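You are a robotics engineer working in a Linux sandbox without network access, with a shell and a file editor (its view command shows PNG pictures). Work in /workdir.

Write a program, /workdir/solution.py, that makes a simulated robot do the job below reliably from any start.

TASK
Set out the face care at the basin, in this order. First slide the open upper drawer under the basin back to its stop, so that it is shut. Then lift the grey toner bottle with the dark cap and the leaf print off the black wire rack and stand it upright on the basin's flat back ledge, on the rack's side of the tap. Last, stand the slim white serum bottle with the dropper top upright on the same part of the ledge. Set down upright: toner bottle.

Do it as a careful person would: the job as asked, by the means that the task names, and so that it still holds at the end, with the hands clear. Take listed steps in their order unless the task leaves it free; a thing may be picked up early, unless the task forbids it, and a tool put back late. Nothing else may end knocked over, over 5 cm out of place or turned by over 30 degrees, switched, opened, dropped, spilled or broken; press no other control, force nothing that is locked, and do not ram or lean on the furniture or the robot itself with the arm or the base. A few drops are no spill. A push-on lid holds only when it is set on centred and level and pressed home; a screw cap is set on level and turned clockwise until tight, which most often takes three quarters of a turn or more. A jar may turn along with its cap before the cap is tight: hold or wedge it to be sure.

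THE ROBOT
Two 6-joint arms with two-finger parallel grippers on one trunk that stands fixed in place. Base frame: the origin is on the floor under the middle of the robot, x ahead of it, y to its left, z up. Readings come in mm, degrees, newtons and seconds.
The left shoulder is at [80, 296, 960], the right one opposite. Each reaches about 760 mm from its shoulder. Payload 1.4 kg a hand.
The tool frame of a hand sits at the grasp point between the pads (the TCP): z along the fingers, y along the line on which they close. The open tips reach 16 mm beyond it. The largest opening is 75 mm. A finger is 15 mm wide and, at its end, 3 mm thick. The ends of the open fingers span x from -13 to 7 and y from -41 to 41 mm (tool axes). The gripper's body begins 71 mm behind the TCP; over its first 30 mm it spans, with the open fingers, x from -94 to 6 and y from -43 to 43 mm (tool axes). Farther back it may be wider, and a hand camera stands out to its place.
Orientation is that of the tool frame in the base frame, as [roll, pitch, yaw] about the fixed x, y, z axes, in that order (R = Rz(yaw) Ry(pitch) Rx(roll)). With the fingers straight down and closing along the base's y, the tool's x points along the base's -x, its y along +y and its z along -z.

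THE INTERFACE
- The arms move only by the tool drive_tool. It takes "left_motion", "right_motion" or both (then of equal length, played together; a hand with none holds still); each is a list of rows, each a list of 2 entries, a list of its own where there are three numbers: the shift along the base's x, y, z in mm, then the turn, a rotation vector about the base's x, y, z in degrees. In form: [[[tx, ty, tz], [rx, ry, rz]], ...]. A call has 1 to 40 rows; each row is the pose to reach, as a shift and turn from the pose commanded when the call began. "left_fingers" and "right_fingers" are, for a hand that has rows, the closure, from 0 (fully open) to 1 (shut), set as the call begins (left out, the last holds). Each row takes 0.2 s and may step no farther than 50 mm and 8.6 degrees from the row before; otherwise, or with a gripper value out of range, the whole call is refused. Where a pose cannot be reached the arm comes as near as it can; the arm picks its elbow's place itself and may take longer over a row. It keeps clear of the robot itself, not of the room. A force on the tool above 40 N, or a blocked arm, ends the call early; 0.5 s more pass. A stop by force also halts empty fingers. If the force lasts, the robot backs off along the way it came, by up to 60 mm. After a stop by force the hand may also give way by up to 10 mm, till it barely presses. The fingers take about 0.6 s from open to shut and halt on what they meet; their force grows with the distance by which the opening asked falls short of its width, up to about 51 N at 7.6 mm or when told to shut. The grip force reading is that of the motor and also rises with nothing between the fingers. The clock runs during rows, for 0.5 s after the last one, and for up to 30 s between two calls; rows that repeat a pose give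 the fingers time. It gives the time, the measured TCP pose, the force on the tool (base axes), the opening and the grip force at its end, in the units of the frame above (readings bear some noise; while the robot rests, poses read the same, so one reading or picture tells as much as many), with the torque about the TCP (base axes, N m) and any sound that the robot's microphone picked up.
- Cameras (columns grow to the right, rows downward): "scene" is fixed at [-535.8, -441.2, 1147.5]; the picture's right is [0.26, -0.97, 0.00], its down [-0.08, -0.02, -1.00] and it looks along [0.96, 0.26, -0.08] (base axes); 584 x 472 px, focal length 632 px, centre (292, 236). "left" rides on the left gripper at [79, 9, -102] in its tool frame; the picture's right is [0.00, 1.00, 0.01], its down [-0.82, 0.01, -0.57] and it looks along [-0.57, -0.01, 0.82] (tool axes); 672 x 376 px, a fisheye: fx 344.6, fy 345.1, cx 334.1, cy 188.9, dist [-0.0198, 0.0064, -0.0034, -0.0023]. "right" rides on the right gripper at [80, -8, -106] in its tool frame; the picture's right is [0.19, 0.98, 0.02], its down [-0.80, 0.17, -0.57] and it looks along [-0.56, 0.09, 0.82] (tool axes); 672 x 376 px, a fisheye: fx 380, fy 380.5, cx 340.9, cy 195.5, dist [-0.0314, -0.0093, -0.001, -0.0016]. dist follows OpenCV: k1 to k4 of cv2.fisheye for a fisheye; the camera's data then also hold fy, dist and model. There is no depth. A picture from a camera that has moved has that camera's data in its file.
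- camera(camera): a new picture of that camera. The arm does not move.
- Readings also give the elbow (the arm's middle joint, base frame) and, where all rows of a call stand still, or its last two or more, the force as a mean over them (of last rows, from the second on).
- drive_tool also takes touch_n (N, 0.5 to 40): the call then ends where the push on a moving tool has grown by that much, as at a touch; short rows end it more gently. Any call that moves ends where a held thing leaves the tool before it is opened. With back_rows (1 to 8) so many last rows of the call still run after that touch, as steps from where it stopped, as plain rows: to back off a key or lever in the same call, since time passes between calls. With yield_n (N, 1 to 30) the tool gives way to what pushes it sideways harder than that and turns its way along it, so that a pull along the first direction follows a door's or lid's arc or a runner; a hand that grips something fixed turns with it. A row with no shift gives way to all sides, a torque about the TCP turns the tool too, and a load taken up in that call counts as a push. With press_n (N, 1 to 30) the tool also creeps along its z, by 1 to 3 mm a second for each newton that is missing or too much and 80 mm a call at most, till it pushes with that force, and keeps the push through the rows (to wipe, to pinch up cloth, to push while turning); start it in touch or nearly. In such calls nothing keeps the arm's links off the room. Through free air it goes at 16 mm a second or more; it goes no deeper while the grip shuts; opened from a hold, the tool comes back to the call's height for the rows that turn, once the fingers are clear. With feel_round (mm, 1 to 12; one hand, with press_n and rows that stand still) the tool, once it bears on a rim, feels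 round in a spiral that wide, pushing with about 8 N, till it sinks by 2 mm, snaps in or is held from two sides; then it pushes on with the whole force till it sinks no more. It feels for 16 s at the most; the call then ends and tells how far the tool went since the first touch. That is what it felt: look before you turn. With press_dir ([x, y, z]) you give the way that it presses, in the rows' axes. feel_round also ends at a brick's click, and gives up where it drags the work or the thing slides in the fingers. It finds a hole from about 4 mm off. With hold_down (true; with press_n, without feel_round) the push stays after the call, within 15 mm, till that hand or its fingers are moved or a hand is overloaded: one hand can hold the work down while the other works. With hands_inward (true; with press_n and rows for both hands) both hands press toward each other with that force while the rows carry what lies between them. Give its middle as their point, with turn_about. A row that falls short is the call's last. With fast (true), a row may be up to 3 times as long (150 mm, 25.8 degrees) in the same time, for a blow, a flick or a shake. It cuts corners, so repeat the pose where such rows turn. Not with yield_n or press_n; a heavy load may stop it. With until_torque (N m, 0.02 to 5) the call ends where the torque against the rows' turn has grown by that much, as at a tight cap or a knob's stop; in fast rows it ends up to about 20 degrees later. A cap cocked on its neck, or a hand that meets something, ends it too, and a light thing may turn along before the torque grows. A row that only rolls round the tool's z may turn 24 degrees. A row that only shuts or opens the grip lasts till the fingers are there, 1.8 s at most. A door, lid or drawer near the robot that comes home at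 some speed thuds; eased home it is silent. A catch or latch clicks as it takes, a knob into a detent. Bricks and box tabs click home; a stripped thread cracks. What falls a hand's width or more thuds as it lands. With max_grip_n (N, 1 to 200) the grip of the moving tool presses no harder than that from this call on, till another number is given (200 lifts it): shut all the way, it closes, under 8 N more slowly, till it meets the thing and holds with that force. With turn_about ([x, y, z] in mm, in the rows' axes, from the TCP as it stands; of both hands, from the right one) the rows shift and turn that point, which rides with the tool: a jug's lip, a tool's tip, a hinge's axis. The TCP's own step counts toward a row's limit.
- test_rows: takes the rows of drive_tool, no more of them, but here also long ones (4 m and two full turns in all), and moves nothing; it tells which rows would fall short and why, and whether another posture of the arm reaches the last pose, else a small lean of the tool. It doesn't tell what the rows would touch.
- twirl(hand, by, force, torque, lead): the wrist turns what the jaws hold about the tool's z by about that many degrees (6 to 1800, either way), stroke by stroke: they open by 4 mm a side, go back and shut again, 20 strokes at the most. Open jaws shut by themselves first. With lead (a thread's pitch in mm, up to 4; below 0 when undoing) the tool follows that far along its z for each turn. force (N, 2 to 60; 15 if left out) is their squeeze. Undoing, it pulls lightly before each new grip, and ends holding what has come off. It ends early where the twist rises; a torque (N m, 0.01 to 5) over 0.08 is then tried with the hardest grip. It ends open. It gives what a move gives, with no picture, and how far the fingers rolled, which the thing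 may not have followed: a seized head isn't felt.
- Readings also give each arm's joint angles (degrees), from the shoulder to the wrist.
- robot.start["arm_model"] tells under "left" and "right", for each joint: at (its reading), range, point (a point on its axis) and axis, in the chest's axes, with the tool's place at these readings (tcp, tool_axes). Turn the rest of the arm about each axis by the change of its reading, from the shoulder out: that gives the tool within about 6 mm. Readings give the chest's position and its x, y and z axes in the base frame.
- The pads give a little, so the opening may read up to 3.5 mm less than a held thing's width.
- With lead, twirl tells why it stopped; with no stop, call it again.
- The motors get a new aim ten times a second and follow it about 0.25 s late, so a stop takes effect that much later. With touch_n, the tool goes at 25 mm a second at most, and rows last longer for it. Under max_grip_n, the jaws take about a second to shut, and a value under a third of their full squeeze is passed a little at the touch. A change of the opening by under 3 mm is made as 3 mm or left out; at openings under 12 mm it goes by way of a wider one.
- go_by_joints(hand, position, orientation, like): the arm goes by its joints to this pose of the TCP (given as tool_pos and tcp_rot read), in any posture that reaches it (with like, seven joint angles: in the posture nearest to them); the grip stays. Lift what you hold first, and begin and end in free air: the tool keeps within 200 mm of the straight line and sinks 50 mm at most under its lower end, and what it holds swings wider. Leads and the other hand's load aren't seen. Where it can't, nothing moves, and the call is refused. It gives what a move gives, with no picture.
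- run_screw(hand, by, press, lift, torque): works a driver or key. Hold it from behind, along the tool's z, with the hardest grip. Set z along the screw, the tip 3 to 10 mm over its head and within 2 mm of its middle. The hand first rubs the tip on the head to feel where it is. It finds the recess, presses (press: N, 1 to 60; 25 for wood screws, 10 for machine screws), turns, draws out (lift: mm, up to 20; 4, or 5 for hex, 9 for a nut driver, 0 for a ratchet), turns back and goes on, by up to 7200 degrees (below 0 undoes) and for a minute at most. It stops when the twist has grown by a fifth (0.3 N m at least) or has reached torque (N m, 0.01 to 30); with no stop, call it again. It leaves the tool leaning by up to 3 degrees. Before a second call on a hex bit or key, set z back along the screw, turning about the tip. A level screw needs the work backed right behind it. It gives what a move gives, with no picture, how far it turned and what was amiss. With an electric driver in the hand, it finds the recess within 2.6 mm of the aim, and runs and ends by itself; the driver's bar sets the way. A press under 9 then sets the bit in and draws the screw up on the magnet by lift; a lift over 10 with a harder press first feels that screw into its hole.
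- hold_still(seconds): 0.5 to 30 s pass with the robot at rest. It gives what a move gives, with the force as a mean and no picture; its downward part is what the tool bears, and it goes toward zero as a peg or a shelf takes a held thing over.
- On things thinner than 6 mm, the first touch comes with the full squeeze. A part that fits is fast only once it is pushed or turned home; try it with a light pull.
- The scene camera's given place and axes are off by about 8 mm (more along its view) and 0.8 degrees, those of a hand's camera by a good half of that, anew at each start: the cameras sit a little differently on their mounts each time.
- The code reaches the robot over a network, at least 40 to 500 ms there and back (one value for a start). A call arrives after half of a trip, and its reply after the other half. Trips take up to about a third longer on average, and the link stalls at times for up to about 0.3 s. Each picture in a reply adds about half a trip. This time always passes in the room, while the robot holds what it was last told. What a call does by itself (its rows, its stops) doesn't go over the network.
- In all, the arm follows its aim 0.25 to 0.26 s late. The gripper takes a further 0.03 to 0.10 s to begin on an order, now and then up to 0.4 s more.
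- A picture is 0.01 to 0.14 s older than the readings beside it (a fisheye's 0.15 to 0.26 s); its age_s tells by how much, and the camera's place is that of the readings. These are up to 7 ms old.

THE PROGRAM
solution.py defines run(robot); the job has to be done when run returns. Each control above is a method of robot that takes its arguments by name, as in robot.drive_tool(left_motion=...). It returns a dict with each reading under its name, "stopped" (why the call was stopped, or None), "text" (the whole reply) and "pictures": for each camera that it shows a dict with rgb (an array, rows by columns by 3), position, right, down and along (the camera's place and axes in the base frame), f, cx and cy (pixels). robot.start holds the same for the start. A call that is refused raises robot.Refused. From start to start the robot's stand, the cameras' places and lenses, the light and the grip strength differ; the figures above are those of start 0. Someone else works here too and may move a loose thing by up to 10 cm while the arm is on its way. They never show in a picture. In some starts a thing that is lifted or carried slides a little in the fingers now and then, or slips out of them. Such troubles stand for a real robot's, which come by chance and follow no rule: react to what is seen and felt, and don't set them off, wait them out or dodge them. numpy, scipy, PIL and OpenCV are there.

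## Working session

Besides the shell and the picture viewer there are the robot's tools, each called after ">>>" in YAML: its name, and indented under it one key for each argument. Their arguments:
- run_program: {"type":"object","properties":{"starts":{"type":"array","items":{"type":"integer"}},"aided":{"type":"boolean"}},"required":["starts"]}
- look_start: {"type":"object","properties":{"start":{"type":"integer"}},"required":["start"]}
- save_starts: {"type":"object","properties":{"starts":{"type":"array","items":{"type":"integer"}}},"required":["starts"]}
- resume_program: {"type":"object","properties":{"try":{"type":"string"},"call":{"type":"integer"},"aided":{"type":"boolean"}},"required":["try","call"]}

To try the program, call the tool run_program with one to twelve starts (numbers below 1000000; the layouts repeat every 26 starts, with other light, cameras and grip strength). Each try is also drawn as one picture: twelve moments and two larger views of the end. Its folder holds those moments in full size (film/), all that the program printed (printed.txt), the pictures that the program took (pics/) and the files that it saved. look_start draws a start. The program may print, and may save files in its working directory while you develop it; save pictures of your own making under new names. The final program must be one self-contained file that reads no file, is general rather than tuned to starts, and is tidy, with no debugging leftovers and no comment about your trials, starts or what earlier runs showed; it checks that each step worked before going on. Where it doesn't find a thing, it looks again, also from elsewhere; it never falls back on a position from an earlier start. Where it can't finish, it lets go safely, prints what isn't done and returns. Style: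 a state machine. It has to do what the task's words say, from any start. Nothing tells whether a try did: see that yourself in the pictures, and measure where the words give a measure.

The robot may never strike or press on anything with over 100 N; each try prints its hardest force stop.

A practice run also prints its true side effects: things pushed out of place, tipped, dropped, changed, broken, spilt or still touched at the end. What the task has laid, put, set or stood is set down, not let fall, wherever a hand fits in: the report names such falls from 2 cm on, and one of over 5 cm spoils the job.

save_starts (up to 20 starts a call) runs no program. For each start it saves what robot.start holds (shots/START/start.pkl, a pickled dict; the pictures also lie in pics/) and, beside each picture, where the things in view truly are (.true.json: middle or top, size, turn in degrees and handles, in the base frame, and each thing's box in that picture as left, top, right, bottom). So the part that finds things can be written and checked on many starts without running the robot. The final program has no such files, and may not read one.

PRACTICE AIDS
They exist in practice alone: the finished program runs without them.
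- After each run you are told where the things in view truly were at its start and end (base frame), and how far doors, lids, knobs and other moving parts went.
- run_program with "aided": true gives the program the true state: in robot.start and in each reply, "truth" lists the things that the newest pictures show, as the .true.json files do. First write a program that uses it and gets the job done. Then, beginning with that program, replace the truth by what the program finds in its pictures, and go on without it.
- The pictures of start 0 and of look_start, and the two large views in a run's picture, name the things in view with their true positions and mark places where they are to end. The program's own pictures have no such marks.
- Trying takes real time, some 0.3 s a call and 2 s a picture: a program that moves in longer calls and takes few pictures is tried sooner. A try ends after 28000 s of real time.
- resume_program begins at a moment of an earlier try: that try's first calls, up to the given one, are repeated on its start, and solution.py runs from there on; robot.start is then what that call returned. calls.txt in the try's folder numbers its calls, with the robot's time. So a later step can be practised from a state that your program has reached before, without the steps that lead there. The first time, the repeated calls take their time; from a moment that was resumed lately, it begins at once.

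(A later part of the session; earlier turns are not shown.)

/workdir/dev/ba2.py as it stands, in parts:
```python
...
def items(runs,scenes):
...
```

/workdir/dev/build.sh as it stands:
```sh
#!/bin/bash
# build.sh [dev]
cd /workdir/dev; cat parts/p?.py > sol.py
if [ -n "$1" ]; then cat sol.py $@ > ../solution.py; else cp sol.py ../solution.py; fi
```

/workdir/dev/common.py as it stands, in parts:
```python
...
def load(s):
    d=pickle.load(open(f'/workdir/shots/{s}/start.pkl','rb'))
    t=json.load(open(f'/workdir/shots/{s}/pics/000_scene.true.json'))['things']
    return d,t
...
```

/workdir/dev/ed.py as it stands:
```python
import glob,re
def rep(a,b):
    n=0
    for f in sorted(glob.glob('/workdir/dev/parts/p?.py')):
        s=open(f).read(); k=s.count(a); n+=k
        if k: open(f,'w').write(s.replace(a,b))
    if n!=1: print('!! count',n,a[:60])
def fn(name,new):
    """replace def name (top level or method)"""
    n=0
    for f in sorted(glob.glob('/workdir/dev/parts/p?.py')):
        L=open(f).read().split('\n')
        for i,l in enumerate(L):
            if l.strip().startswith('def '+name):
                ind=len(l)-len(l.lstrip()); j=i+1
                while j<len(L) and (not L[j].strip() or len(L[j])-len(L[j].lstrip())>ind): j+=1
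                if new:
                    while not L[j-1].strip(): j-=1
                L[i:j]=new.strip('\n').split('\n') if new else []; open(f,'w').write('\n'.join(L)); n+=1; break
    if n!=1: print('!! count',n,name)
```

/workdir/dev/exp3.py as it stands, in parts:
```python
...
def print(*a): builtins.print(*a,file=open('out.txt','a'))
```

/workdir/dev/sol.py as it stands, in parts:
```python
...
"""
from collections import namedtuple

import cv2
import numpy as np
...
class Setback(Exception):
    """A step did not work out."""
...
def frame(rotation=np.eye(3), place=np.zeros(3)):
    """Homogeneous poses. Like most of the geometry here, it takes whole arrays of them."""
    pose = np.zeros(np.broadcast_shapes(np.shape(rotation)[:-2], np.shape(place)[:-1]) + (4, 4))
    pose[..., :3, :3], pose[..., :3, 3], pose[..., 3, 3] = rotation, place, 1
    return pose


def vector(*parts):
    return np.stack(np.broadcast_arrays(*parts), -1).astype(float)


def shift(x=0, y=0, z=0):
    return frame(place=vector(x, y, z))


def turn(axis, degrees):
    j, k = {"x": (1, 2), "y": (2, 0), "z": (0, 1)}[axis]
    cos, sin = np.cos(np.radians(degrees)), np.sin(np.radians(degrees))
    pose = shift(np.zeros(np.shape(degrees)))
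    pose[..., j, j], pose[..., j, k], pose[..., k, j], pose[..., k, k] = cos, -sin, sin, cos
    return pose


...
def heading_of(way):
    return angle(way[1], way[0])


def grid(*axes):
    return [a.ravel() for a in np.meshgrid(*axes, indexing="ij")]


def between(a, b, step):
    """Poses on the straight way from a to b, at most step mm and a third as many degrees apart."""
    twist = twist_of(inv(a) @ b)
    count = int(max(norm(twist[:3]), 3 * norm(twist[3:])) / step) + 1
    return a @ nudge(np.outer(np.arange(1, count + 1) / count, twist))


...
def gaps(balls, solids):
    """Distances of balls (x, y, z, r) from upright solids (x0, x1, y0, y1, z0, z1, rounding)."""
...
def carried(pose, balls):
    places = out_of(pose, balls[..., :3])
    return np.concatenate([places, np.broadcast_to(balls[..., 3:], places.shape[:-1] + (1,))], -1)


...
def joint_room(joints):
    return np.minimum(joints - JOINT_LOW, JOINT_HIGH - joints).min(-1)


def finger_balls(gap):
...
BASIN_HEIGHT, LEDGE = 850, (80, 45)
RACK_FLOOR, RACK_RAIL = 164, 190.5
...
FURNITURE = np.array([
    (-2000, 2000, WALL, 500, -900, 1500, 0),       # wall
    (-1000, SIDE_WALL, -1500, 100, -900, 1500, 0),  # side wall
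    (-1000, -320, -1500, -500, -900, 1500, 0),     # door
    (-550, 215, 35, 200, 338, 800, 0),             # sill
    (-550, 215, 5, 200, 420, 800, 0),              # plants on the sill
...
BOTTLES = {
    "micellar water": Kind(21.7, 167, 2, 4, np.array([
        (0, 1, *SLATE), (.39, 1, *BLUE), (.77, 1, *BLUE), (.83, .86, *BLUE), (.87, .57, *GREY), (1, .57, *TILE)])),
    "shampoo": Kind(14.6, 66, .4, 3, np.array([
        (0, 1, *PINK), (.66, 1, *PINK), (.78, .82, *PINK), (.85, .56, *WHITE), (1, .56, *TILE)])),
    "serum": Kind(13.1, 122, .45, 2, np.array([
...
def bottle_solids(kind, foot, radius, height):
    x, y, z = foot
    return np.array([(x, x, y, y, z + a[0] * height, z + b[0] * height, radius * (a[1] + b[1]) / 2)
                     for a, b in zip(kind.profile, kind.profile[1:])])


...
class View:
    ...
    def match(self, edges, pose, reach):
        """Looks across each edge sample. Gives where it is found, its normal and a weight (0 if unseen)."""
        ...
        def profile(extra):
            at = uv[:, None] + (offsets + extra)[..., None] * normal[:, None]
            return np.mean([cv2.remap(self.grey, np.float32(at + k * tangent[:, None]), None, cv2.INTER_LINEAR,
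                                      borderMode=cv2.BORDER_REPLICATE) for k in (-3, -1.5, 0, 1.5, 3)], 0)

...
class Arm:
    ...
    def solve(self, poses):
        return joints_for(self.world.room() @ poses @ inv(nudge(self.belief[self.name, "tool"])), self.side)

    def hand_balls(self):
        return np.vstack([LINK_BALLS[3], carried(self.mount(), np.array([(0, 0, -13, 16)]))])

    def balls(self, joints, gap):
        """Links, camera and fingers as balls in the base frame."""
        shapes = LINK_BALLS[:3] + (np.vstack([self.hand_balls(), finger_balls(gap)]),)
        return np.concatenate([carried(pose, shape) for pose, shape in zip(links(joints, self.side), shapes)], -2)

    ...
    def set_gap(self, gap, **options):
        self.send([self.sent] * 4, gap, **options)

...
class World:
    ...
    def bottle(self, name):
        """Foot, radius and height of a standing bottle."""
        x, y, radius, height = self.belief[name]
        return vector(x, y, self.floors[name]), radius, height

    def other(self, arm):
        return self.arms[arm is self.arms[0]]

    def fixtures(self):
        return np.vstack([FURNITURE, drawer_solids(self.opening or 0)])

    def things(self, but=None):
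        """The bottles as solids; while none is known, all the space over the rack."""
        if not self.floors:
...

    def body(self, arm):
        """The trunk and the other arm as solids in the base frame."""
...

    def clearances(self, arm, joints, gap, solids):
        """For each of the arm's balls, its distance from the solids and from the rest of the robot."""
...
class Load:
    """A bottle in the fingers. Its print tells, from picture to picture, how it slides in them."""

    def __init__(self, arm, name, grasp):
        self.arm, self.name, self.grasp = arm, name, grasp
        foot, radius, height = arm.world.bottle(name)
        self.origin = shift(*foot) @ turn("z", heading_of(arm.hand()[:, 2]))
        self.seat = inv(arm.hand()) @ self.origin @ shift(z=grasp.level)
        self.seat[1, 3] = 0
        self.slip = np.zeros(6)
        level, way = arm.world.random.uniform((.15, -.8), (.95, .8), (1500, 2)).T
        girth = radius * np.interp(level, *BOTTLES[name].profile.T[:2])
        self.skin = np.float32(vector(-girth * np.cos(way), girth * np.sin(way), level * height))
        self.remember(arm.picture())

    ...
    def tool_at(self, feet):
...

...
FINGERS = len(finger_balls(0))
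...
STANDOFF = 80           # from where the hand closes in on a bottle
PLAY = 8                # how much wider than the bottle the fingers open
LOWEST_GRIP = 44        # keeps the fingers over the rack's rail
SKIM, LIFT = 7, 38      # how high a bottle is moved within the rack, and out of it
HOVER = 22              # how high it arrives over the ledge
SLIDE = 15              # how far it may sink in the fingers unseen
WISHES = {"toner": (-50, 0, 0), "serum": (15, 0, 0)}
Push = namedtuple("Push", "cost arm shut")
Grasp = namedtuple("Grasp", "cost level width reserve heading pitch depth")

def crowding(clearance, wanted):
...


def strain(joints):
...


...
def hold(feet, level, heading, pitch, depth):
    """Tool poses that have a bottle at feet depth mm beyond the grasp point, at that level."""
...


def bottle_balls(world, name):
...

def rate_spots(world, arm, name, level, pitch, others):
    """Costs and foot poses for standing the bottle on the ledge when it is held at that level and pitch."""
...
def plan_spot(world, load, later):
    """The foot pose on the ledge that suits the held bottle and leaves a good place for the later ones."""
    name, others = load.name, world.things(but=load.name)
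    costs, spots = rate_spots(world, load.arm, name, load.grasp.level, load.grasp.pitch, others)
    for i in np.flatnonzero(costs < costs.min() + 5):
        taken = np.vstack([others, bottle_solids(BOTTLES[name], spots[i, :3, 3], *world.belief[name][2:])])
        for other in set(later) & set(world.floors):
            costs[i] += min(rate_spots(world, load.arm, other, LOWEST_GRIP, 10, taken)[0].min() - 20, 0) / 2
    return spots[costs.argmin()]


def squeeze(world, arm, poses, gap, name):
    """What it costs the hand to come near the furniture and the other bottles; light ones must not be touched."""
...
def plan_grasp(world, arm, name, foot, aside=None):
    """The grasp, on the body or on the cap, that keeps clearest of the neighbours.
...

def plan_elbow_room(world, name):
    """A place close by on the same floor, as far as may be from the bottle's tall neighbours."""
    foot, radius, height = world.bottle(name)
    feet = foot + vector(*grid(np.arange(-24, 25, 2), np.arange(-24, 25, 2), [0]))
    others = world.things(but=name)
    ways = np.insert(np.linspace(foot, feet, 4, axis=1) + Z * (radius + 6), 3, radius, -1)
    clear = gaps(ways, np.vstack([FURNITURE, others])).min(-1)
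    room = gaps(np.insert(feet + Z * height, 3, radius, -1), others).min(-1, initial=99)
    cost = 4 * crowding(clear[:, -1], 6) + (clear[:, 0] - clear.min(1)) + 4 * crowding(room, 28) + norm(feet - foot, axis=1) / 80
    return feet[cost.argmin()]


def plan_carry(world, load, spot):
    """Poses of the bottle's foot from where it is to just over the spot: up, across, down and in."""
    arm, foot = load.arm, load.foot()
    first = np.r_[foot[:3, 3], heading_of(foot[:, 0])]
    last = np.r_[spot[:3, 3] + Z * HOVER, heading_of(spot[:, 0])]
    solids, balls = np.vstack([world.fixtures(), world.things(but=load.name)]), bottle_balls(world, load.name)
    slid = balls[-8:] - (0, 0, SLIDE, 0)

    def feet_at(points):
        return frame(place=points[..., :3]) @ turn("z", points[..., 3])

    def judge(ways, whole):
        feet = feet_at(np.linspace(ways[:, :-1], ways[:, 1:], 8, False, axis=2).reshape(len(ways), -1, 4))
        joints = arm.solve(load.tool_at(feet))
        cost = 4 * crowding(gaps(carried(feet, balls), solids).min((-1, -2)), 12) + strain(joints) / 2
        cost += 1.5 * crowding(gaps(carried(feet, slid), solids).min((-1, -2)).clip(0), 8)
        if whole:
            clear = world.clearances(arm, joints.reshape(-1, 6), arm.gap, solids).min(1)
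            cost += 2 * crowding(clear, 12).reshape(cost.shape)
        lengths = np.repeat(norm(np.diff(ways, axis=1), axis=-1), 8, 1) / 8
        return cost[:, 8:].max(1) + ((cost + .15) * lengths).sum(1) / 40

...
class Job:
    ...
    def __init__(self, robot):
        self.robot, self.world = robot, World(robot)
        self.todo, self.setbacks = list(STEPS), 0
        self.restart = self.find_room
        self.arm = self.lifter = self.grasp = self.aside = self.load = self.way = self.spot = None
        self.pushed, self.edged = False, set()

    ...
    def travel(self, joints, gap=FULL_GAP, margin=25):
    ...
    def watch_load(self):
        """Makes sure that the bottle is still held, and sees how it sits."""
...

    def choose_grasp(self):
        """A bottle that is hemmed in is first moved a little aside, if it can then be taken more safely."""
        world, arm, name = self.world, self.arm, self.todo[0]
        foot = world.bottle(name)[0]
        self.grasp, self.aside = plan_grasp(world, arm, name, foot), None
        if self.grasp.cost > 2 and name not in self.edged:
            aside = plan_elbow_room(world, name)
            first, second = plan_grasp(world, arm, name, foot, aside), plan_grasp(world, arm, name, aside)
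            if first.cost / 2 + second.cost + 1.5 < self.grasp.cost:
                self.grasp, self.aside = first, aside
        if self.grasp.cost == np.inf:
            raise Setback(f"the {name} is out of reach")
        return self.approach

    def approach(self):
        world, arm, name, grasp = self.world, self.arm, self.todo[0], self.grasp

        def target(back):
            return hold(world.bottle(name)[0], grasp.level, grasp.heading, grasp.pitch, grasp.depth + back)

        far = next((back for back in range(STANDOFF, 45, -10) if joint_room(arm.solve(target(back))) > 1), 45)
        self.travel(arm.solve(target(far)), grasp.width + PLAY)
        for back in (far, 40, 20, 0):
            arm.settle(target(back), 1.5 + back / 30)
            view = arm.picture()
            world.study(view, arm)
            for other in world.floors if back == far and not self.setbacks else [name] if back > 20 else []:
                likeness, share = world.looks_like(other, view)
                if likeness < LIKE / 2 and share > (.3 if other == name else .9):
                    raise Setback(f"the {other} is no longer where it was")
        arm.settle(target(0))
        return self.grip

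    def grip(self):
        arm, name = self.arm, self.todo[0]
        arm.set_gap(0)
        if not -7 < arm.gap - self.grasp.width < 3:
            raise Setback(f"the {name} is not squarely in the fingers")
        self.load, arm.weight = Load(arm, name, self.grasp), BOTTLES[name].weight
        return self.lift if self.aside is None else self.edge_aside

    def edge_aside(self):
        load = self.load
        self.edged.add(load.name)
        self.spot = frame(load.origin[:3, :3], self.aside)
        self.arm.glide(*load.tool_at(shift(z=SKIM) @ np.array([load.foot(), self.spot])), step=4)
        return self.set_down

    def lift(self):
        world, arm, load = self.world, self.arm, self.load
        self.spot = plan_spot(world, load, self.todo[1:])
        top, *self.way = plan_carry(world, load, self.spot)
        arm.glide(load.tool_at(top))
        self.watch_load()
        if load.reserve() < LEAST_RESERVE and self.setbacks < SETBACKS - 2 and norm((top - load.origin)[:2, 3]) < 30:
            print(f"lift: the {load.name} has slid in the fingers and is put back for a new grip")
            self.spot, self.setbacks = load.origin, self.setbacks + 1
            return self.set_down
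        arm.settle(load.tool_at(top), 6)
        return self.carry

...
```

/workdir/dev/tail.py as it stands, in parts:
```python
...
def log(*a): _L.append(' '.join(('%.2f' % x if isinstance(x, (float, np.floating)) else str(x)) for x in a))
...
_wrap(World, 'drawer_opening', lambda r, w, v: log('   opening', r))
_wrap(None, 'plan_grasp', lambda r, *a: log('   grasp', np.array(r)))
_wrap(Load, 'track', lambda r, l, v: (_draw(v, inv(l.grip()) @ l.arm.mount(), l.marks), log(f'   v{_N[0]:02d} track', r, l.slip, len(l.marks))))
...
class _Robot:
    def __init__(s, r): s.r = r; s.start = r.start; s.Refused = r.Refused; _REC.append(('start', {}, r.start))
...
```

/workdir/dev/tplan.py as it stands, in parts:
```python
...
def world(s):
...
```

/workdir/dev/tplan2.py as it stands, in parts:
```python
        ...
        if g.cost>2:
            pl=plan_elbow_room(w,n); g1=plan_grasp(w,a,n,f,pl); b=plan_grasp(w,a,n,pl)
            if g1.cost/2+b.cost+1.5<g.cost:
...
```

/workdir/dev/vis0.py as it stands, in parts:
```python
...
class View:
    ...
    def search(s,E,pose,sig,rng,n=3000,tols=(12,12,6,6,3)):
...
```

```bash
cd /workdir/dev && cat > /tmp/x.py <<'E'
import sys; sys.path.insert(0,'/workdir/dev')
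from tplan import *
np.set_printoptions(precision=1)
for s in (9,19):
    w=world(s); w.opening=0; a=w.arms[0]
    f,r,h=w.bottle('toner'); H=np.arange(90,108,2); L=.825*h+10.5
    print(s,H)
    for p in (-21,-15,-9,-3,6):
        c,sp=rate_spots(w,a,'toner',L,p,w.things('toner')); i=c.argmin()
        P=hold(f,L,H,p,9+np.array([[0],[15],[35]])); J=a.solve(P)
        print(p,'spot %.1f'%c[i],sp[i,:2,3],int(heading_of(sp[i,:,0])),'strain',strain(J).max(0).clip(0,99).round(),'sq',squeeze(w,a,P,29,'toner').max(0).round())
    f,r,h=w.bottle('micellar water')
    for d in ((12,16),(16,16),(20,18)):
        g=plan_grasp(w,a,'micellar water',f,f+np.r_[d,0]); w.belief.mean[w.belief.slots['micellar water'][:2]]+=d
        ft=w.bottle('toner')[0]; t=plan_grasp(w,a,'toner',ft); w.belief.mean[w.belief.slots['micellar water'][:2]]-=d
        print(d,np.array(g),np.array(t))
E
python3 /tmp/x.py | cut -c1-400
```

```text
9 [ 90  92  94  96  98 100 102 104 106]
-21 spot 17.0 [53. 18.] 130 strain [79.  2.  0.  0.  0.  0.  0.  0.  0.] sq [11. 12. 14. 16. 19. 22. 26. 29. 33.]
-15 spot 15.2 [ 44.2 -18. ] 138 strain [81.  4.  0.  0.  0.  0.  0.  0.  0.] sq [ 6.  8.  9. 11. 13. 15. 19. 22. 26.]
-9 spot 8.5 [-44.2 -18. ] 122 strain [99. 82.  8.  0.  0.  0.  0.  0.  0.] sq [ 5.  7.  9. 10. 12. 14. 16. 19. 22.]
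-3 spot 8.7 [-26.5 -18. ] 114 strain [99. 99. 99. 88. 41.  2.  0.  0.  0.] sq [ 5.  7.  8. 10. 12. 13. 15. 18. 21.]
6 spot 5.9 [-17.7 -18. ] 122 strain [99. 99. 99. 99. 99. 99. 99. 99. 99.] sq [ 5.  6.  8. 10. 11. 13. 15. 17. 20.]
(12, 16) [  4.7 155.8  24.7  20.2  90.  -18.    9. ] [ 12.9 111.1  21.2  19.9 106.    0.    9. ]
(16, 16) [  4.7 155.8  24.7  20.2  90.  -18.    9. ] [ 12.9 111.1  21.2  19.9 106.    0.    9. ]
(20, 18) [  5.3 155.8  24.7  20.2  90.  -18.    9. ] [ 12.9 111.1  21.2  19.9 106.    0.    9. ]
19 [ 90  92  94  96  98 100 102 104 106]
-21 spot 17.0 [ 43.7 -17.5] 146 strain [2. 0. 0. 0. 0. 0. 0. 0. 0.] sq [11. 13. 14. 16. 19. 22. 25. 28. 32.]
-15 spot 13.1 [ 52.5 -17.5] 138 strain [7. 0. 0. 0. 0. 0. 0. 0. 0.] sq [ 9. 11. 13. 15. 17. 19. 22. 26. 30.]
-9 spot 10.5 [-17.5 -17.5] 106 strain [86. 20.  1.  0.  0.  0.  0.  0.  0.] sq [ 9. 10. 12. 14. 16. 18. 20. 23. 26.]
-3 spot 9.1 [-35.  -17.5] 114 strain [99. 99. 94. 80.  9.  1.  0.  0.  0.] sq [ 8. 10. 12. 14. 16. 17. 20. 22. 25.]
6 spot 6.3 [-35.  -17.5] 130 strain [99. 99. 99. 99. 99. 99. 99. 99. 99.] sq [ 8.  9. 11. 13. 15. 17. 19. 21. 25.]
(12, 16) [  4.8 155.8  24.7  20.2  88.  -18.    9. ] [ 12.6 107.8  21.7  19.2 106.   -6.    9. ]
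(16, 16) [  4.8 155.8  24.7  20.2  88.  -18.    9. ] [ 12.4 107.8  21.7  19.2 110.   -6.    9. ]
(20, 18) [  6.2 155.8  24.7  20.2  90.  -15.    9. ] [ 12.4 107.8  21.7  19.2 110.   -6.    9. ]
```

```bash
cd /workdir/dev && python3 - <<'E'
from ed import *
rep("from collections import namedtuple\n","from collections import namedtuple\nfrom contextlib import contextmanager\n")
rep('''    def other(self, arm):''','''    @contextmanager
    def supposing(self, name, foot):
        """Lets plans be made as if the bottle stood elsewhere."""
        known = self.belief.mean.copy()
        self.belief.mean[self.belief.slots[name][:2]] = foot[:2]
        yield
        self.belief.mean = known

    def other(self, arm):''')
rep('"cost level width reserve heading pitch depth"','"cost name aside level width gap reserve heading pitch depth"')
rep("PLAY = 8                # how much wider than the bottle the fingers open","PLAY = 8                # how much wider than the bottle the fingers open at least")
fn('plan_grasp(','''
def plan_grasp(world, arm, name, aside=None):
    """The grasp, on the body or on the cap, that keeps clearest of the neighbours.

    Unless the bottle is only to be moved aside, the grasp should also bear a slide and suit the ledge.
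    """
    kind, (foot, radius, height) = BOTTLES[name], world.bottle(name)
    borders, widths = kind.profile[:, 0] * height, kind.profile[:, 1] * 2 * radius
    levels = (0, max(LOWEST_GRIP, borders[1] - 34)), (0, borders[1] - 18), (kind.neck, borders[kind.neck] + 10.5)
    heading, pitch, depth = grid(np.arange(44, 180, 2), np.arange(-21, 43, 3), (3, 9))
    pitches, others, grasps = np.arange(-21, 43, 7), world.things(but=name), []
    onward = shift(z=LIFT) if aside is None else shift(*aside - foot + Z * SKIM)
    for row, level in levels:
        reserve, width = borders[row + 1] - level + 9, widths[row]
        poses = hold(foot, level, heading, pitch, depth + np.array([[0], [15], [35], [STANDOFF]]))
        holding = np.array([poses[0], onward @ poses[0]])
        joints, after = arm.solve(poses), strain(arm.solve(holding[1]))
        cost = strain(joints[:3]).max(0) + strain(joints[3]).clip(0, 4) / 4
        cost += (2 * depth / width) ** 2 + abs(pitch - 20) / 80
        if aside is None:
            landings = [rate_spots(world, arm, name, level, each, others)[0].min() for each in pitches]
            cost += np.interp(pitch, pitches, landings) + 20 * crowding(reserve, 42) + after.clip(0, 2)
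        else:
            cost += after
        best = np.argsort(cost)[:1000]
        cost = cost[best] + squeeze(world, arm, holding[:, best], width - 2, name).max(0) / 5
        cost += 8 * crowding(world.clearances(arm, joints[2, best], width, world.fixtures())[:, :-FINGERS].min(1), 14)
        for play in (PLAY, 1.5 * PLAY, 2.2 * PLAY):
            total = cost + squeeze(world, arm, poses[:, best], width + play, name).max(0) + crowding(play, 18)
            i = best[total.argmin()]
            grasps.append(Grasp(total.min() if joint_room(joints[0, i]) > 0 else np.inf, name, aside,
                                level, width, width + play, reserve, heading[i], pitch[i], depth[i]))
    return min(grasps, key=lambda grasp: grasp.cost)


def plan_next_grasp(world, arm, name, edged):
    """A bottle that is hemmed in is first edged aside; where even that is too tight, its tall neighbour is."""
    grasp = plan_grasp(world, arm, name)
    company = [other for other, floor in world.floors.items() if floor == world.floors[name]]
    for mover, toll in ((name, 1.5), (max(company, key=lambda other: BOTTLES[other].height), 6)):
        if grasp.cost > toll and mover not in edged:
            first = plan_grasp(world, arm, mover, plan_elbow_room(world, mover))
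            with world.supposing(mover, first.aside):
                second = plan_grasp(world, arm, name, grasp.aside)
            if first.cost / 2 + second.cost + toll < grasp.cost:
                grasp = first
    return grasp
''')
fn('plan_elbow_room(','''
def plan_elbow_room(world, name):
    """A place close by on the same floor, as far as may be from the bottle's tall neighbours."""
    foot, radius, height = world.bottle(name)
    feet = foot + vector(*grid(np.arange(-24, 25, 2), np.arange(-24, 25, 2), [0]))
    others = world.things(but=name)
    ways = np.insert(np.linspace(foot, feet, 4, axis=1) + Z * (radius + 6), 3, radius, -1)
    clear = gaps(ways, np.vstack([FURNITURE, others])).min(-1)
    room = gaps(np.insert(feet + Z * min(height, 120), 3, radius, -1), others).min(-1, initial=99)
    cost = 4 * crowding(clear[:, -1], 6) + (clear[:, 0] - clear.min(1)) + 4 * crowding(room, 28)
    return feet[np.argmin(cost + norm(feet - foot, axis=1) / 80)]
''')
fn('choose_grasp(','''
    def choose_grasp(self):
        self.grasp = plan_next_grasp(self.world, self.arm, self.todo[0], self.edged)
        if self.grasp.cost == np.inf:
            raise Setback(f"the {self.grasp.name} is out of reach")
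        return self.approach
''')
rep("self.world, self.arm, self.todo[0], self.grasp\n","self.world, self.arm, self.grasp.name, self.grasp\n")
rep("self.travel(arm.solve(target(far)), grasp.width + PLAY)","self.travel(arm.solve(target(far)), grasp.gap)")
rep("        arm, name = self.arm, self.todo[0]\n        arm.set_gap(0)","        arm, name = self.arm, self.grasp.name\n        arm.set_gap(0)")
rep("Load(arm, name, self.grasp), BOTTLES","Load(arm, self.grasp), BOTTLES")
rep("return self.lift if self.aside is None","return self.lift if self.grasp.aside is None")
rep("frame(load.origin[:3, :3], self.aside)","frame(load.origin[:3, :3], self.grasp.aside)")
rep("self.grasp = self.aside = self.load","self.grasp = self.load")
rep('''    def __init__(self, arm, name, grasp):
        self.arm, self.name, self.grasp = arm, name, grasp
        foot, radius, height = arm.world.bottle(name)''','''    def __init__(self, arm, grasp):
        self.arm, self.name, self.grasp = arm, grasp.name, grasp
        foot, radius, height = arm.world.bottle(self.name)''')
rep("np.interp(level, *BOTTLES[name].profile.T[:2])","np.interp(level, *BOTTLES[self.name].profile.T[:2])")
rep('''            self.watch_load()
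            return self.lift
''','''            self.watch_load()
            return self.lift if self.grasp.aside is None else self.edge_aside
''')
s=open('tail.py').read()
s=s.replace("log('   grasp', np.array(r))","log('   grasp', r.name, r.cost, r.aside, np.array(r[3:]))")
open('tail.py','w').write(s)
open('tplan2.py','w').write('''from tplan import *
class FL(Load):
    def remember(s,v): pass
    def foot(s): return s.origin
for s in map(int,sys.argv[1:]):
    w=world(s); w.opening=0; a=w.arms[0]; a.picture=lambda:None; out=[s]; t0=time.time(); ed=set()
    if s==9: w.belief.mean[w.belief.slots['shampoo']]=[56,2,14.6,68]; w.belief.mean[w.belief.slots['micellar water']]=[130,27,21.7,160]
    for n in ('toner','serum'):
        out.append('|')
        while 1:
            g=plan_next_grasp(w,a,n,ed); m=g.name; f=w.bottle(m)[0]
            P=hold(f,g.level,g.heading,g.pitch,g.depth); J=a.solve(np.array([P@shift(z=-b) for b in range(0,81,5)]))
            out.append('%s%.1f l%d h%d p%d g%d c%d,%d,%d'%(m[0].upper(),g.cost,g.level,g.heading,g.pitch,g.gap-g.width,w.clearances(a,J,g.gap,w.things(m)).min(),w.clearances(a,J[:1],g.width-3,w.things(m)).min(),w.clearances(a,J,g.gap,w.fixtures()).min()))
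            if g.aside is None: break
            out.append((g.aside-f)[:2].round().astype(int)); w.belief.mean[w.belief.slots[m][:2]]=g.aside[:2]; ed.add(m)
        a.hand=lambda:P; L=FL(a,g); del a.hand; w.readings=dict(w.readings,right_finger_gap=g.width)
        spot=plan_spot(w,L,['serum'] if n=='toner' else []); W=plan_carry(w,L,spot); Q=np.concatenate([between(x,y,4) for x,y in zip(W,W[1:])]); so=np.vstack([w.fixtures(),w.things(n)]); J=a.solve(L.tool_at(np.r_[Q,[spot]]))
        out.append('> %d,%d h%d lift%d b%d a%d j%d'%(*spot[:2,3],heading_of(spot[:,0]),W[0,2,3]-164,gaps(carried(Q,bottle_balls(w,n)),so).min(),w.clearances(a,J,g.width,so).min(),joint_room(J).min()))
        w.belief.mean[w.belief.slots[n][:2]]=spot[:2,3]; w.floors[n]=0
    print(*out,int(time.time()-t0),flush=True)
''')
E
./build.sh tail.py; (python3 tplan2.py 9 0 17 4 > /tmp/o1 &) ; python3 tplan2.py 19 3 15 8; sleep 8; cat /tmp/o1
```

```text
19 | M1.8 l155 h94 p-15 g17 c17,21,11 [10 16] T16.0 l107 h106 p-6 g8 c3,9,14 > -35,-17 h114 lift33 b5 a0 j14 | S2.8 l44 h90 p0 g17 c7,9,7 > 39,-25 h138 lift49 b11 a12 j27 21
3 | T3.7 l107 h84 p-9 g8 c0,5,17 [-20   2] T2.3 l47 h86 p0 g17 c5,3,8 > 53,-18 h130 lift48 b7 a9 j19 | S7.0 l44 h82 p15 g8 c3,8,8 > -60,-25 h106 lift49 b13 a7 j8 19
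15 | T1.2 l107 h68 p15 g8 c3,9,7 [-20   0] T0.2 l47 h80 p21 g17 c6,6,11 > -53,0 h90 lift47 b8 a17 j27 | S1.2 l86 h80 p3 g8 c3,9,13 [  0 -18] S1.6 l44 h70 p18 g8 c6,11,6 > 9,-12 h74 lift45 b16 a10 j18 17
8 | T4.0 l109 h80 p-12 g8 c0,5,16 [-20   0] T2.0 l48 h86 p0 g12 c6,3,10 > 52,-17 h130 lift42 b5 a13 j15 | S0.8 l83 h76 p15 g8 c4,10,17 [ 2 -8] S3.9 l44 h72 p15 g8 c5,10,6 > -50,-25 h98 lift52 b16 a9 j4 17
9 | M1.0 l149 h90 p-15 g17 c10,13,17 [12 14] T15.4 l111 h108 p0 g12 c7,12,15 > -44,-18 h138 lift26 b8 a5 j11 | S2.6 l44 h86 p12 g17 c8,10,7 > 49,-25 h122 lift37 b14 a8 j26 22
0 | T0.5 l108 h72 p18 g8 c5,11,9 [-20   0] T0.2 l48 h84 p21 g17 c9,7,12 > -52,0 h82 lift46 b7 a16 j23 | S1.4 l44 h66 p21 g12 c5,13,6 > 20,-12 h74 lift41 b11 a9 j23 12
17 | T6.3 l106 h86 p-15 g8 c-1,3,13 [-22   2] T4.7 l46 h90 p-3 g12 c7,0,3 > 53,-18 h138 lift43 b7 a10 j10 | S6.8 l44 h88 p12 g8 c4,8,9 > -50,-25 h106 lift54 b17 a6 j15 22
4 | T5.7 l108 h84 p-9 g8 c-1,3,12 [-20   2] T2.6 l48 h88 p3 g12 c7,2,12 > 53,-18 h130 lift44 b6 a10 j25 | S9.9 l82 h78 p15 g12 c7,15,12 > -50,-25 h114 lift49 b12 a9 j11 19
```

```bash
cd /workdir/dev && python3 - <<'E'
from ed import *
rep("20 * crowding(reserve, 42)","36 * crowding(reserve, 36)")
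rep("+ crowding(play, 18)","+ 2 * crowding(play, 14)")
E
./build.sh tail.py; cat > /tmp/x.py <<'E'
import sys; sys.path.insert(0,'/workdir/dev')
from tplan import *
np.set_printoptions(precision=1)
s=int(sys.argv[1])
w=world(s); w.opening=0; a=w.arms[0]
w.belief.mean[w.belief.slots['micellar water']]=[140,41,21.7,160]
if s==9: w.belief.mean[w.belief.slots['shampoo']]=[56,2,14.6,68]
def sh(g): return '%.1f l%d g%d h%d p%d d%d'%(g.cost,g.level,g.gap-g.width,g.heading,g.pitch,g.depth)
print(s,'direct',sh(plan_grasp(w,a,'toner')),plan_elbow_room(w,'toner'))
for p in ((62,44),(66,42),(92,42)):
    p=np.r_[p,164]; g=plan_grasp(w,a,'toner',p)
    with w.supposing('toner',p): print(p,sh(g),'|',sh(plan_grasp(w,a,'toner')))
for p in ((85,-3),(90,-3)):
    p=np.r_[p,164]; g=plan_grasp(w,a,'shampoo',p)
    with w.supposing('shampoo',p): print('sham',p,sh(g),'|',sh(plan_grasp(w,a,'toner')))
E
(python3 /tmp/x.py 9 > /tmp/o1 &); python3 /tmp/x.py 19; sleep 2; cat /tmp/o1
```

```text
19 direct 17.6 l107 g8 h108 p-6 d9 [ 71.1  41.7 164. ]
[ 62  44 164] 2.1 l107 g8 h106 p-9 d9 | 9.2 l63 g17 h96 p-12 d9
[ 66  42 164] 1.8 l107 g8 h106 p-9 d9 | 13.5 l63 g17 h94 p-12 d9
[ 92  42 164] 1.2 l107 g12 h102 p-9 d9 | 18.5 l107 g8 h104 p-6 d9
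sham [ 85  -3 164] 0.3 l66 g17 h130 p9 d3 | 6.7 l47 g8 h92 p0 d9
sham [ 90  -3 164] 0.3 l66 g17 h134 p9 d3 | 6.3 l47 g8 h94 p0 d9
9 direct 17.1 l111 g12 h106 p0 d9 [ 71.1  41.1 164. ]
[ 62  44 164] 1.9 l111 g12 h108 p-9 d9 | 16.8 l66 g17 h100 p-6 d9
[ 66  42 164] 1.5 l111 g12 h106 p-9 d9 | 17.6 l111 g17 h118 p0 d9
[ 92  42 164] 0.8 l111 g12 h102 p-9 d3 | 18.1 l111 g8 h104 p0 d9
sham [ 85  -3 164] 0.3 l68 g17 h130 p9 d3 | 5.4 l50 g8 h92 p-3 d9
sham [ 90  -3 164] 0.3 l68 g17 h128 p9 d3 | 4.2 l50 g8 h100 p0 d9
```

```bash
cd /workdir/dev && python3 - <<'E'
from ed import *
fn('squeeze(','''
def hand_clearance(arm, poses, gap, solids):
    """The fingers' distance from the solids; the rest of the hand is less well known and counts half."""
    clear = gaps(carried(poses, np.vstack([arm.hand_balls(), finger_balls(gap)])), solids).min(-1)
    return np.minimum(clear[..., :-FINGERS].min(-1) / 2, clear[..., -FINGERS:].min(-1))


def brushing(world, arm, poses, gap, names):
    """What it costs the hand to come near these bottles; the light ones must not be touched."""
    cost = np.zeros(poses.shape[1:-2])
    for name in names:
        clear = hand_clearance(arm, poses, gap, bottle_solids(BOTTLES[name], *world.bottle(name))).min(0)
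        cost += 2.5 * crowding(clear, 7) + 2 * np.maximum(0, -clear) / BOTTLES[name].weight ** 2
    return cost
''')
rep('''    for row, level in levels:
        reserve, width''','''
    def squeeze(poses, gap):
        return (brushing(world, arm, poses, gap, world.neighbours(name))
                + 8 * crowding(hand_clearance(arm, poses, gap, FURNITURE).min(0), 7))

    for row, level in levels:
        reserve, width''')
rep("squeeze(world, arm, holding[:, best], width - 2, name).max(0)","squeeze(holding[:, best], width - 2)")
rep("squeeze(world, arm, poses[:, best], width + play, name).max(0)","squeeze(poses[:, best], width + play)")
rep('''    @contextmanager
''','''    def neighbours(self, name):
        return [other for other, floor in self.floors.items() if other != name and floor == self.floors[name]]

    @contextmanager
''')
fn('plan_elbow_room(','')
fn('plan_next_grasp(','''
def plan_elbow_room(world, arm, name, mover):
    """A free place close by for the mover, such that the fingers get past the neighbours to the bottle's body."""
    foot, radius, _ = world.bottle(mover)
    steps = vector(*grid(np.arange(-34, 35, 2), np.arange(-20, 21, 2), [0]))
    ways = np.insert(np.linspace(foot, foot + steps, 4, axis=1) + Z * (radius + 6), 3, radius, -1)
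    clear = gaps(ways, np.vstack([FURNITURE, world.things(but=mover)])).min(-1)
    cost = 4 * crowding(clear[:, -1], 6) + (clear[:, 0] - clear.min(1)) / 2 + norm(steps, axis=1) / 80
    steps, cost = steps[cost < cost.min() + 3], cost[cost < cost.min() + 3]
    target, girth, _ = world.bottle(name)
    poses = hold(target, LOWEST_GRIP + 3, *grid(np.arange(48, 180, 4), (0, 18)), np.array([[9], [27], [45]]))
    effort, gap = strain(arm.solve(poses)).max(0), 2 * girth + 1.5 * PLAY
    if mover == name:
        effort = effort + brushing(world, arm, frame(place=steps[:, None]) @ poses[:, None], gap, world.neighbours(name))
    else:
        effort += brushing(world, arm, poses, gap, set(world.neighbours(name)) - {mover}).clip(0, 4)
        effort = effort + brushing(world, arm, frame(place=-steps[:, None]) @ poses[:, None], gap, [mover])
    return foot + steps[np.argmin(cost + effort.min(1))]


def plan_next_grasp(world, arm, name, edged):
    """A bottle that is hemmed in is first edged aside; where even that is too tight, a neighbour is."""
    grasp = plan_grasp(world, arm, name)
    least = grasp.cost
    for mover in [name] + world.neighbours(name):
        toll = 1.5 if mover == name else 6
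        if least > toll + 1 and mover not in edged:
            first = plan_grasp(world, arm, mover, plan_elbow_room(world, arm, name, mover))
            with world.supposing(mover, first.aside):
                total = toll + first.cost + plan_grasp(world, arm, name).cost
            if total < least:
                grasp, least = first, total
    return grasp
''')
E
./build.sh tail.py; (python3 tplan2.py 9 0 17 4 11 24 > /tmp/o1 &) ; python3 tplan2.py 19 3 15 8 22 21; sleep 8; cat /tmp/o1
```

```text
19 | M1.8 l155 h88 p-18 g17 c17,22,11 [20 16] S0.3 l44 h98 p0 g17 c7,11,7 [30  2] T3.1 l47 h100 p0 g12 c4,1,8 > 52,0 h122 lift30 b5 a8 j11 | S11.8 l44 h86 p12 g17 c5,5,8 > 9,-25 h138 lift54 b15 a4 j28 45
3 | T3.7 l107 h84 p-9 g8 c0,5,17 [-20  -2] T1.7 l47 h86 p0 g17 c6,3,8 > 53,-18 h130 lift46 b8 a9 j24 | S6.4 l44 h82 p15 g8 c3,8,8 > -60,-25 h106 lift49 b13 a7 j8 16
15 | T1.3 l107 h68 p15 g8 c3,9,7 [-16  -2] T0.3 l47 h78 p21 g12 c6,7,12 > -53,0 h90 lift47 b8 a15 j30 | S4.6 l44 h78 p12 g8 c0,5,8 > 49,-25 h122 lift50 b12 a11 j24 16
8 | T3.9 l109 h80 p-12 g8 c0,5,16 [-18  -2] T2.0 l48 h84 p0 g12 c5,3,10 > 52,-17 h130 lift43 b3 a7 j6 | S5.6 l44 h72 p15 g8 c0,6,9 > -50,-25 h98 lift49 b17 a12 j10 27
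22 | T1.4 l110 h74 p18 g8 c3,8,9 [-16  -4] T0.2 l49 h78 p24 g12 c6,7,11 > -53,0 h90 lift44 b8 a12 j28 | S1.3 l44 h84 p18 g12 c4,10,8 > 10,-12 h74 lift44 b14 a10 j12 13
21 | T1.8 l110 h84 p3 g8 c3,8,11 [-14  -2] T0.8 l49 h86 p9 g12 c6,2,15 > -44,0 h98 lift44 b7 a15 j16 | S3.0 l44 h90 p0 g12 c4,8,7 > 49,-24 h138 lift48 b12 a12 j17 16
9 | M0.7 l149 h90 p-15 g17 c10,13,14 [22 10] S0.4 l68 h126 p9 g17 c6,16,32 [34 -2] T2.3 l50 h100 p0 g12 c6,2,11 > 53,0 h122 lift26 b6 a9 j14 | S11.5 l44 h86 p12 g17 c6,5,7 > 9,-25 h138 lift51 b10 a0 j28 41
0 | T0.5 l108 h72 p18 g8 c5,11,9 [-14  -4] T0.3 l48 h76 p21 g12 c8,6,13 > -52,0 h82 lift47 b7 a12 j25 | S0.7 l44 h66 p21 g12 c5,13,6 > 20,-12 h74 lift41 b11 a9 j23 13
17 | T5.2 l106 h84 p-12 g8 c0,4,17 [-18  -4] T4.1 l46 h86 p-3 g12 c6,0,4 > 53,-18 h138 lift41 b7 a9 j12 | S6.2 l44 h88 p12 g8 c4,8,9 > -50,-25 h106 lift54 b17 a6 j15 27
4 | T5.9 l108 h84 p-12 g8 c-1,3,12 [-20  -2] T2.3 l48 h90 p0 g12 c6,0,9 > 53,-18 h130 lift47 b6 a10 j23 | S10.0 l44 h86 p6 g12 c5,11,9 > -30,-25 h98 lift47 b14 a1 j7 34
11 | T2.1 l104 h74 p15 g8 c1,7,9 [-18  -2] T0.3 l44 h80 p21 g12 c8,6,8 > -52,0 h90 lift48 b7 a16 j26 | S2.2 l44 h70 p21 g8 c5,11,5 > 9,-12 h82 lift46 b14 a10 j15 13
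```

```bash
cd /workdir/dev && cat > /tmp/x.py <<'E'
import sys; sys.path.insert(0,'/workdir/dev')
from tplan import *
np.set_printoptions(precision=0)
for s in (9,4):
  w=world(s); w.opening=0; a=w.arms[0]
  for n,l,p,ys in (('toner',50,0,(-18,0,18)),('toner',50,6,(-18,0,18)),('serum',44,12,(-25,0,25))):
    r=w.belief[n][2]; H=np.arange(60,170,2); print(s,n,p)
    for y in ys:
        o=[]
        for x in (-50,-30,-10,10,30,53):
            P=hold(vector(x,y,0),l,H,p,7); J=a.solve(P); c=w.clearances(a,J,2*r+8,FURNITURE).min(1); k=strain(J)+8*crowding(c,16); i=k.argmin()
            o.append('%4d:%5.1f h%3d c%3d j%3d'%(x,k[i],H[i],c[i],joint_room(J[i])))
        print('%3d'%y,*o)
E
python3 /tmp/x.py
```

```text
9 toner 0
-18  -50: 72.7 h124 c-29 j  0  -30: 61.2 h164 c-28 j  6  -10: 16.7 h168 c -6 j 13   10:  1.0 h160 c 10 j 33   30:  0.0 h144 c 17 j 40   53:  0.0 h128 c 19 j 36
  0  -50:151.3 h124 c-21 j-13  -30: 76.4 h156 c-32 j  2  -10: 19.6 h162 c -8 j  9   10:  2.0 h156 c  7 j 28   30:  0.0 h144 c 16 j 42   53:  0.0 h128 c 19 j 39
 18  -50:198.6 h130 c-27 j-16  -30:120.8 h134 c-41 j -1  -10: 27.5 h154 c-13 j  6   10:  4.9 h150 c  3 j 24   30:  0.0 h144 c 16 j 35   53:  0.0 h128 c 17 j 42
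9 toner 6
-18  -50: 55.2 h132 c-24 j  3  -30: 44.0 h162 c-20 j  3  -10:  8.6 h162 c  0 j 19   10:  1.3 h150 c  9 j 37   30:  0.0 h138 c 17 j 47   53:  0.0 h124 c 17 j 47
  0  -50:169.5 h150 c-25 j-14  -30: 64.4 h150 c-28 j  4  -10: 12.7 h156 c -4 j 14   10:  2.3 h148 c  7 j 31   30:  1.0 h134 c 10 j 41   53:  0.0 h124 c 16 j 48
 18  -50:186.9 h130 c-10 j-18  -30:156.2 h150 c-22 j-13  -10: 20.1 h150 c -8 j  5   10:  2.5 h146 c  7 j 22   30:  2.3 h132 c  7 j 34   53:  1.3 h120 c  9 j 40
9 serum 12
-25  -50: 99.3 h140 c-34 j -1  -30: 32.4 h158 c-15 j  6  -10:  3.6 h160 c  5 j 19   10:  0.7 h146 c 11 j 37   30:  0.0 h134 c 17 j 46   53:  0.0 h122 c 19 j 51
  0  -50:158.9 h138 c -9 j-16  -30:130.4 h152 c-15 j-12  -10:  9.1 h152 c  0 j  9   10:  3.2 h142 c  5 j 27   30:  1.9 h130 c  8 j 36   53:  0.3 h120 c 13 j 42
 25  -50:268.0 h132 c-13 j-23  -30:194.4 h136 c-22 j-16  -10:107.3 h144 c -5 j-12   10:  3.5 h140 c  5 j 13   30:  3.2 h128 c  5 j 25   53:  3.2 h116 c  5 j 30
4 toner 0
-18  -50: 14.8 h110 c -5 j 26  -30: 14.8 h102 c -5 j 22  -10: 15.0 h 92 c -5 j 12   10:  1.5 h162 c  9 j 30   30:  0.0 h146 c 17 j 25   53:  0.0 h128 c 17 j 24
  0  -50: 14.8 h112 c -5 j 25  -30: 14.8 h102 c -5 j 21  -10: 15.0 h 92 c -5 j 13   10:  2.9 h156 c  6 j 31   30:  0.0 h146 c 16 j 27   53:  0.0 h128 c 17 j 25
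 18  -50: 34.8 h106 c-16 j  3  -30: 26.0 h100 c-12 j  9  -10: 21.0 h 92 c -9 j  5   10:  5.5 h152 c  2 j 32   30:  0.0 h144 c 15 j 29   53:  0.0 h128 c 17 j 27
4 toner 6
-18  -50:  2.7 h104 c  7 j  9  -30:  3.3 h 96 c  6 j  5  -10:  8.2 h 90 c  0 j  7   10:  1.3 h150 c  9 j 39   30:  0.0 h140 c 15 j 36   53:  0.0 h126 c 19 j 36
  0  -50:  4.4 h106 c  4 j  8  -30:  6.6 h 98 c  2 j  5  -10: 12.0 h158 c -3 j 45   10:  2.3 h148 c  7 j 41   30:  1.3 h136 c  9 j 38   53:  0.0 h124 c 15 j 37
 18  -50: 20.5 h108 c -9 j  5  -30: 13.9 h100 c -3 j  3  -10: 18.6 h152 c -8 j 46   10:  3.5 h146 c  5 j 43   30:  2.3 h134 c  7 j 40   53:  1.6 h122 c  8 j 40
4 serum 12
-25  -50:  6.1 h106 c  2 j  8  -30: 10.5 h 98 c  1 j  2  -10:  3.6 h162 c  5 j 53   10:  0.7 h146 c 11 j 48   30:  0.0 h136 c 18 j 47   53:  0.0 h122 c 16 j 48
  0  -50: 14.1 h108 c -1 j  2  -30: 18.8 h102 c -8 j  8  -10:  7.5 h154 c  0 j 55   10:  3.2 h142 c  5 j 51   30:  1.9 h130 c  8 j 50   53:  0.4 h120 c 12 j 50
 25  -50: 30.7 h114 c-15 j  7  -30: 31.7 h104 c-12 j  1  -10: 18.0 h146 c -8 j 51   10:  3.8 h142 c  4 j 54   30:  3.2 h130 c  5 j 52   53:  3.2 h118 c  5 j 51
```

```bash
cd /workdir/dev && python3 - <<'E'
from ed import *
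fn('rate_spots(','''
def rate_spots(world, arm, name, level, pitch, others, count=4):
    """Costs and foot poses of the best spots on the ledge for the bottle, held at that level and pitch."""
    radius, headings = world.belief[name][2], np.arange(56, 170, 7)
    x, y = grid(*(np.linspace(-1, 1, n) * (half - radius - 2) for half, n in zip(LEDGE, (13, 5))))
    feet, margin = vector(x, y, 0), np.minimum(LEDGE[0] - abs(x), LEDGE[1] - abs(y)) - radius
    poses = hold(feet[:, None], level + np.array([0, HOVER])[:, None, None], headings, pitch, 6)
    joints, solids = arm.solve(poses), np.vstack([FURNITURE, others[others[:, 4] < RACK_FLOOR]])
    beside = gaps(vector(x, y, 30, radius), others).min(1, initial=99)
    cost = norm(feet - WISHES[name], axis=1) / 120 + 8 * crowding(beside, 22) + crowding(margin, 12)
    cost = cost[:, None] + strain(joints).max(0)
    rough = cost + 8 * crowding(gaps(carried(poses, arm.hand_balls()), solids).min((0, 3, 4)), 16)
    places = np.argsort(rough.min(1))[:count + 8, None]
    ways = np.argsort(rough)[places, [0, 1]]
    clear = world.clearances(arm, joints[:, places, ways], 2 * radius + PLAY, solids).min((0, -1))
    cost = cost[places, ways] + 8 * crowding(clear, 16)
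    return cost.min(1), frame(place=feet[places[:, 0]]) @ turn("z", headings[cost.argmin(1).choose(ways.T)])
''')
rep("[:count + 8, None]","[:count, None]")
rep("others, count=4):","others, count=12):")
rep("load.grasp.level, load.grasp.pitch, others)","load.grasp.level, load.grasp.pitch, others, 30)")
rep("[0].min() - 20, 0) / 2","[0].min() - 20, 0)")
E
./build.sh tail.py; (python3 tplan2.py 9 0 17 4 > /tmp/o1 &) ; python3 tplan2.py 19 3 24 8; sleep 12; cat /tmp/o1
```

```text
19 | M1.8 l155 h88 p-18 g17 c17,22,11 [20 16] S0.3 l44 h98 p0 g17 c7,11,7 [30  2] T3.1 l47 h100 p0 g12 c4,1,8 > 57,11 h119 lift32 b6 a8 j13 | S3.3 l44 h88 p6 g17 c6,6,9 > 21,-30 h140 lift49 b16 a12 j38 45
3 | T3.7 l107 h84 p-9 g8 c0,5,17 [-20  -2] T1.8 l47 h86 p0 g17 c6,3,8 > 48,-11 h133 lift39 b4 a8 j13 | S6.1 l44 h82 p15 g8 c3,8,8 > -54,-30 h105 lift46 b15 a4 j14 16
24 | T0.4 l104 h76 p18 g12 c5,12,8 [-12  -6] T0.3 l44 h80 p21 g12 c8,5,10 > -48,11 h98 lift44 b10 a15 j25 | S2.7 l44 h88 p9 g8 c2,6,9 > 42,-29 h133 lift53 b12 a11 j17 17
8 | T3.9 l109 h80 p-12 g8 c0,5,16 [-18  -2] T2.2 l48 h84 p0 g12 c5,3,10 > 37,-11 h133 lift35 b6 a13 j10 | S5.5 l44 h70 p12 g8 c1,6,9 > -32,-15 h91 lift44 b14 a11 j8 29
9 | M0.7 l149 h90 p-15 g17 c10,13,14 [22 10] S0.4 l68 h126 p9 g17 c6,16,32 [34 -2] T2.6 l50 h100 p0 g12 c6,2,11 > 58,11 h119 lift35 b5 a8 j6 | S3.3 l44 h88 p6 g17 c7,6,8 > 21,-30 h140 lift48 b12 a8 j37 45
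0 | T0.5 l108 h72 p18 g8 c5,11,9 [-14  -4] T0.3 l48 h76 p21 g12 c8,6,13 > -47,0 h105 lift39 b7 a12 j30 | S0.7 l44 h66 p21 g12 c5,13,6 > 10,-15 h77 lift47 b17 a10 j22 13
17 | T5.2 l106 h84 p-12 g8 c0,4,17 [-18  -4] T3.9 l46 h86 p-3 g12 c6,0,4 > 48,-11 h133 lift41 b4 a13 j11 | S5.0 l44 h88 p12 g8 c4,8,9 > -54,-30 h105 lift46 b17 a13 j13 28
```

```bash
cd /workdir/dev && python3 - <<'E'
from ed import *
rep('''    slid = balls[-8:] - (0, 0, SLIDE, 0)
''','')
rep('''        cost += 1.5 * crowding(gaps(carried(feet, slid), solids).min((-1, -2)).clip(0), 8)
''','''        for slid in (SLIDE / 2, SLIDE):
            cost += 1.5 * crowding(gaps(carried(shift(z=-slid) @ feet, balls[-8:]), solids).min((-1, -2)).clip(0), 8)
''')
E
./build.sh tail.py; python3 -c "import sol"; cat > sm.py <<'E'
import sys,glob,re
# short summary of runs
for r in sorted(glob.glob(f'/workdir/runs/{sys.argv[1]}_start*')):
    if sys.argv[2:] and r.split('start')[-1] not in sys.argv[2:]: continue
    L=open(r+'/out.txt').read().split('\n'); print('==',r.split('/')[-1]); st=''; o=[]; last=''; tl={}; F=0
    for l in L:
        if l and l[0]!=' ':
            if st in('lift','carry','set_down','edge_aside') and 'true' in last: o.append(st[0]+re.search(r'true(\[.*?\])',last)[1].split()[-1][:-1])
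            if st=='set_down' and 'foot' in last: o.append('ft'+re.search(r'foot (\[.*?\])',last)[1])
            if st=='push_drawer': o.append(f'pushF{F:.0f}')
            elif F>22: o.append(f'{st}F{F:.0f}')
            if tl: o.append(st[:5]+str(tl).replace("'",''))
            st=l; tl={}; F=0; last=''
            if l=='recover': o.append('RECOVER')
            if l=='grip': o.append('\n  |')
        m=re.match(r' \d+ t\d+ .* F \[(.*?)\]',l)
        if m:
            F=max(F,sum(int(x)**2 for x in m[1].split())**.5); last=l
            for n,t in re.findall(r'(\w+)tilt (\d+)',l): tl[n]=max(tl.get(n,0),int(t))
            if st=='grip': o.append('g'+re.search(r' g ([\d.]+)',l)[1][:-1])
        m=re.match(r' v\d+ track ([-\d.]+) \[(.*)\] (\d+)',l)
        if m: s=m[2].split(); o.append(f'T({m[1]},{s[2]},{s[4]})')
    print(*o)
E
```

```text
(no output)
```

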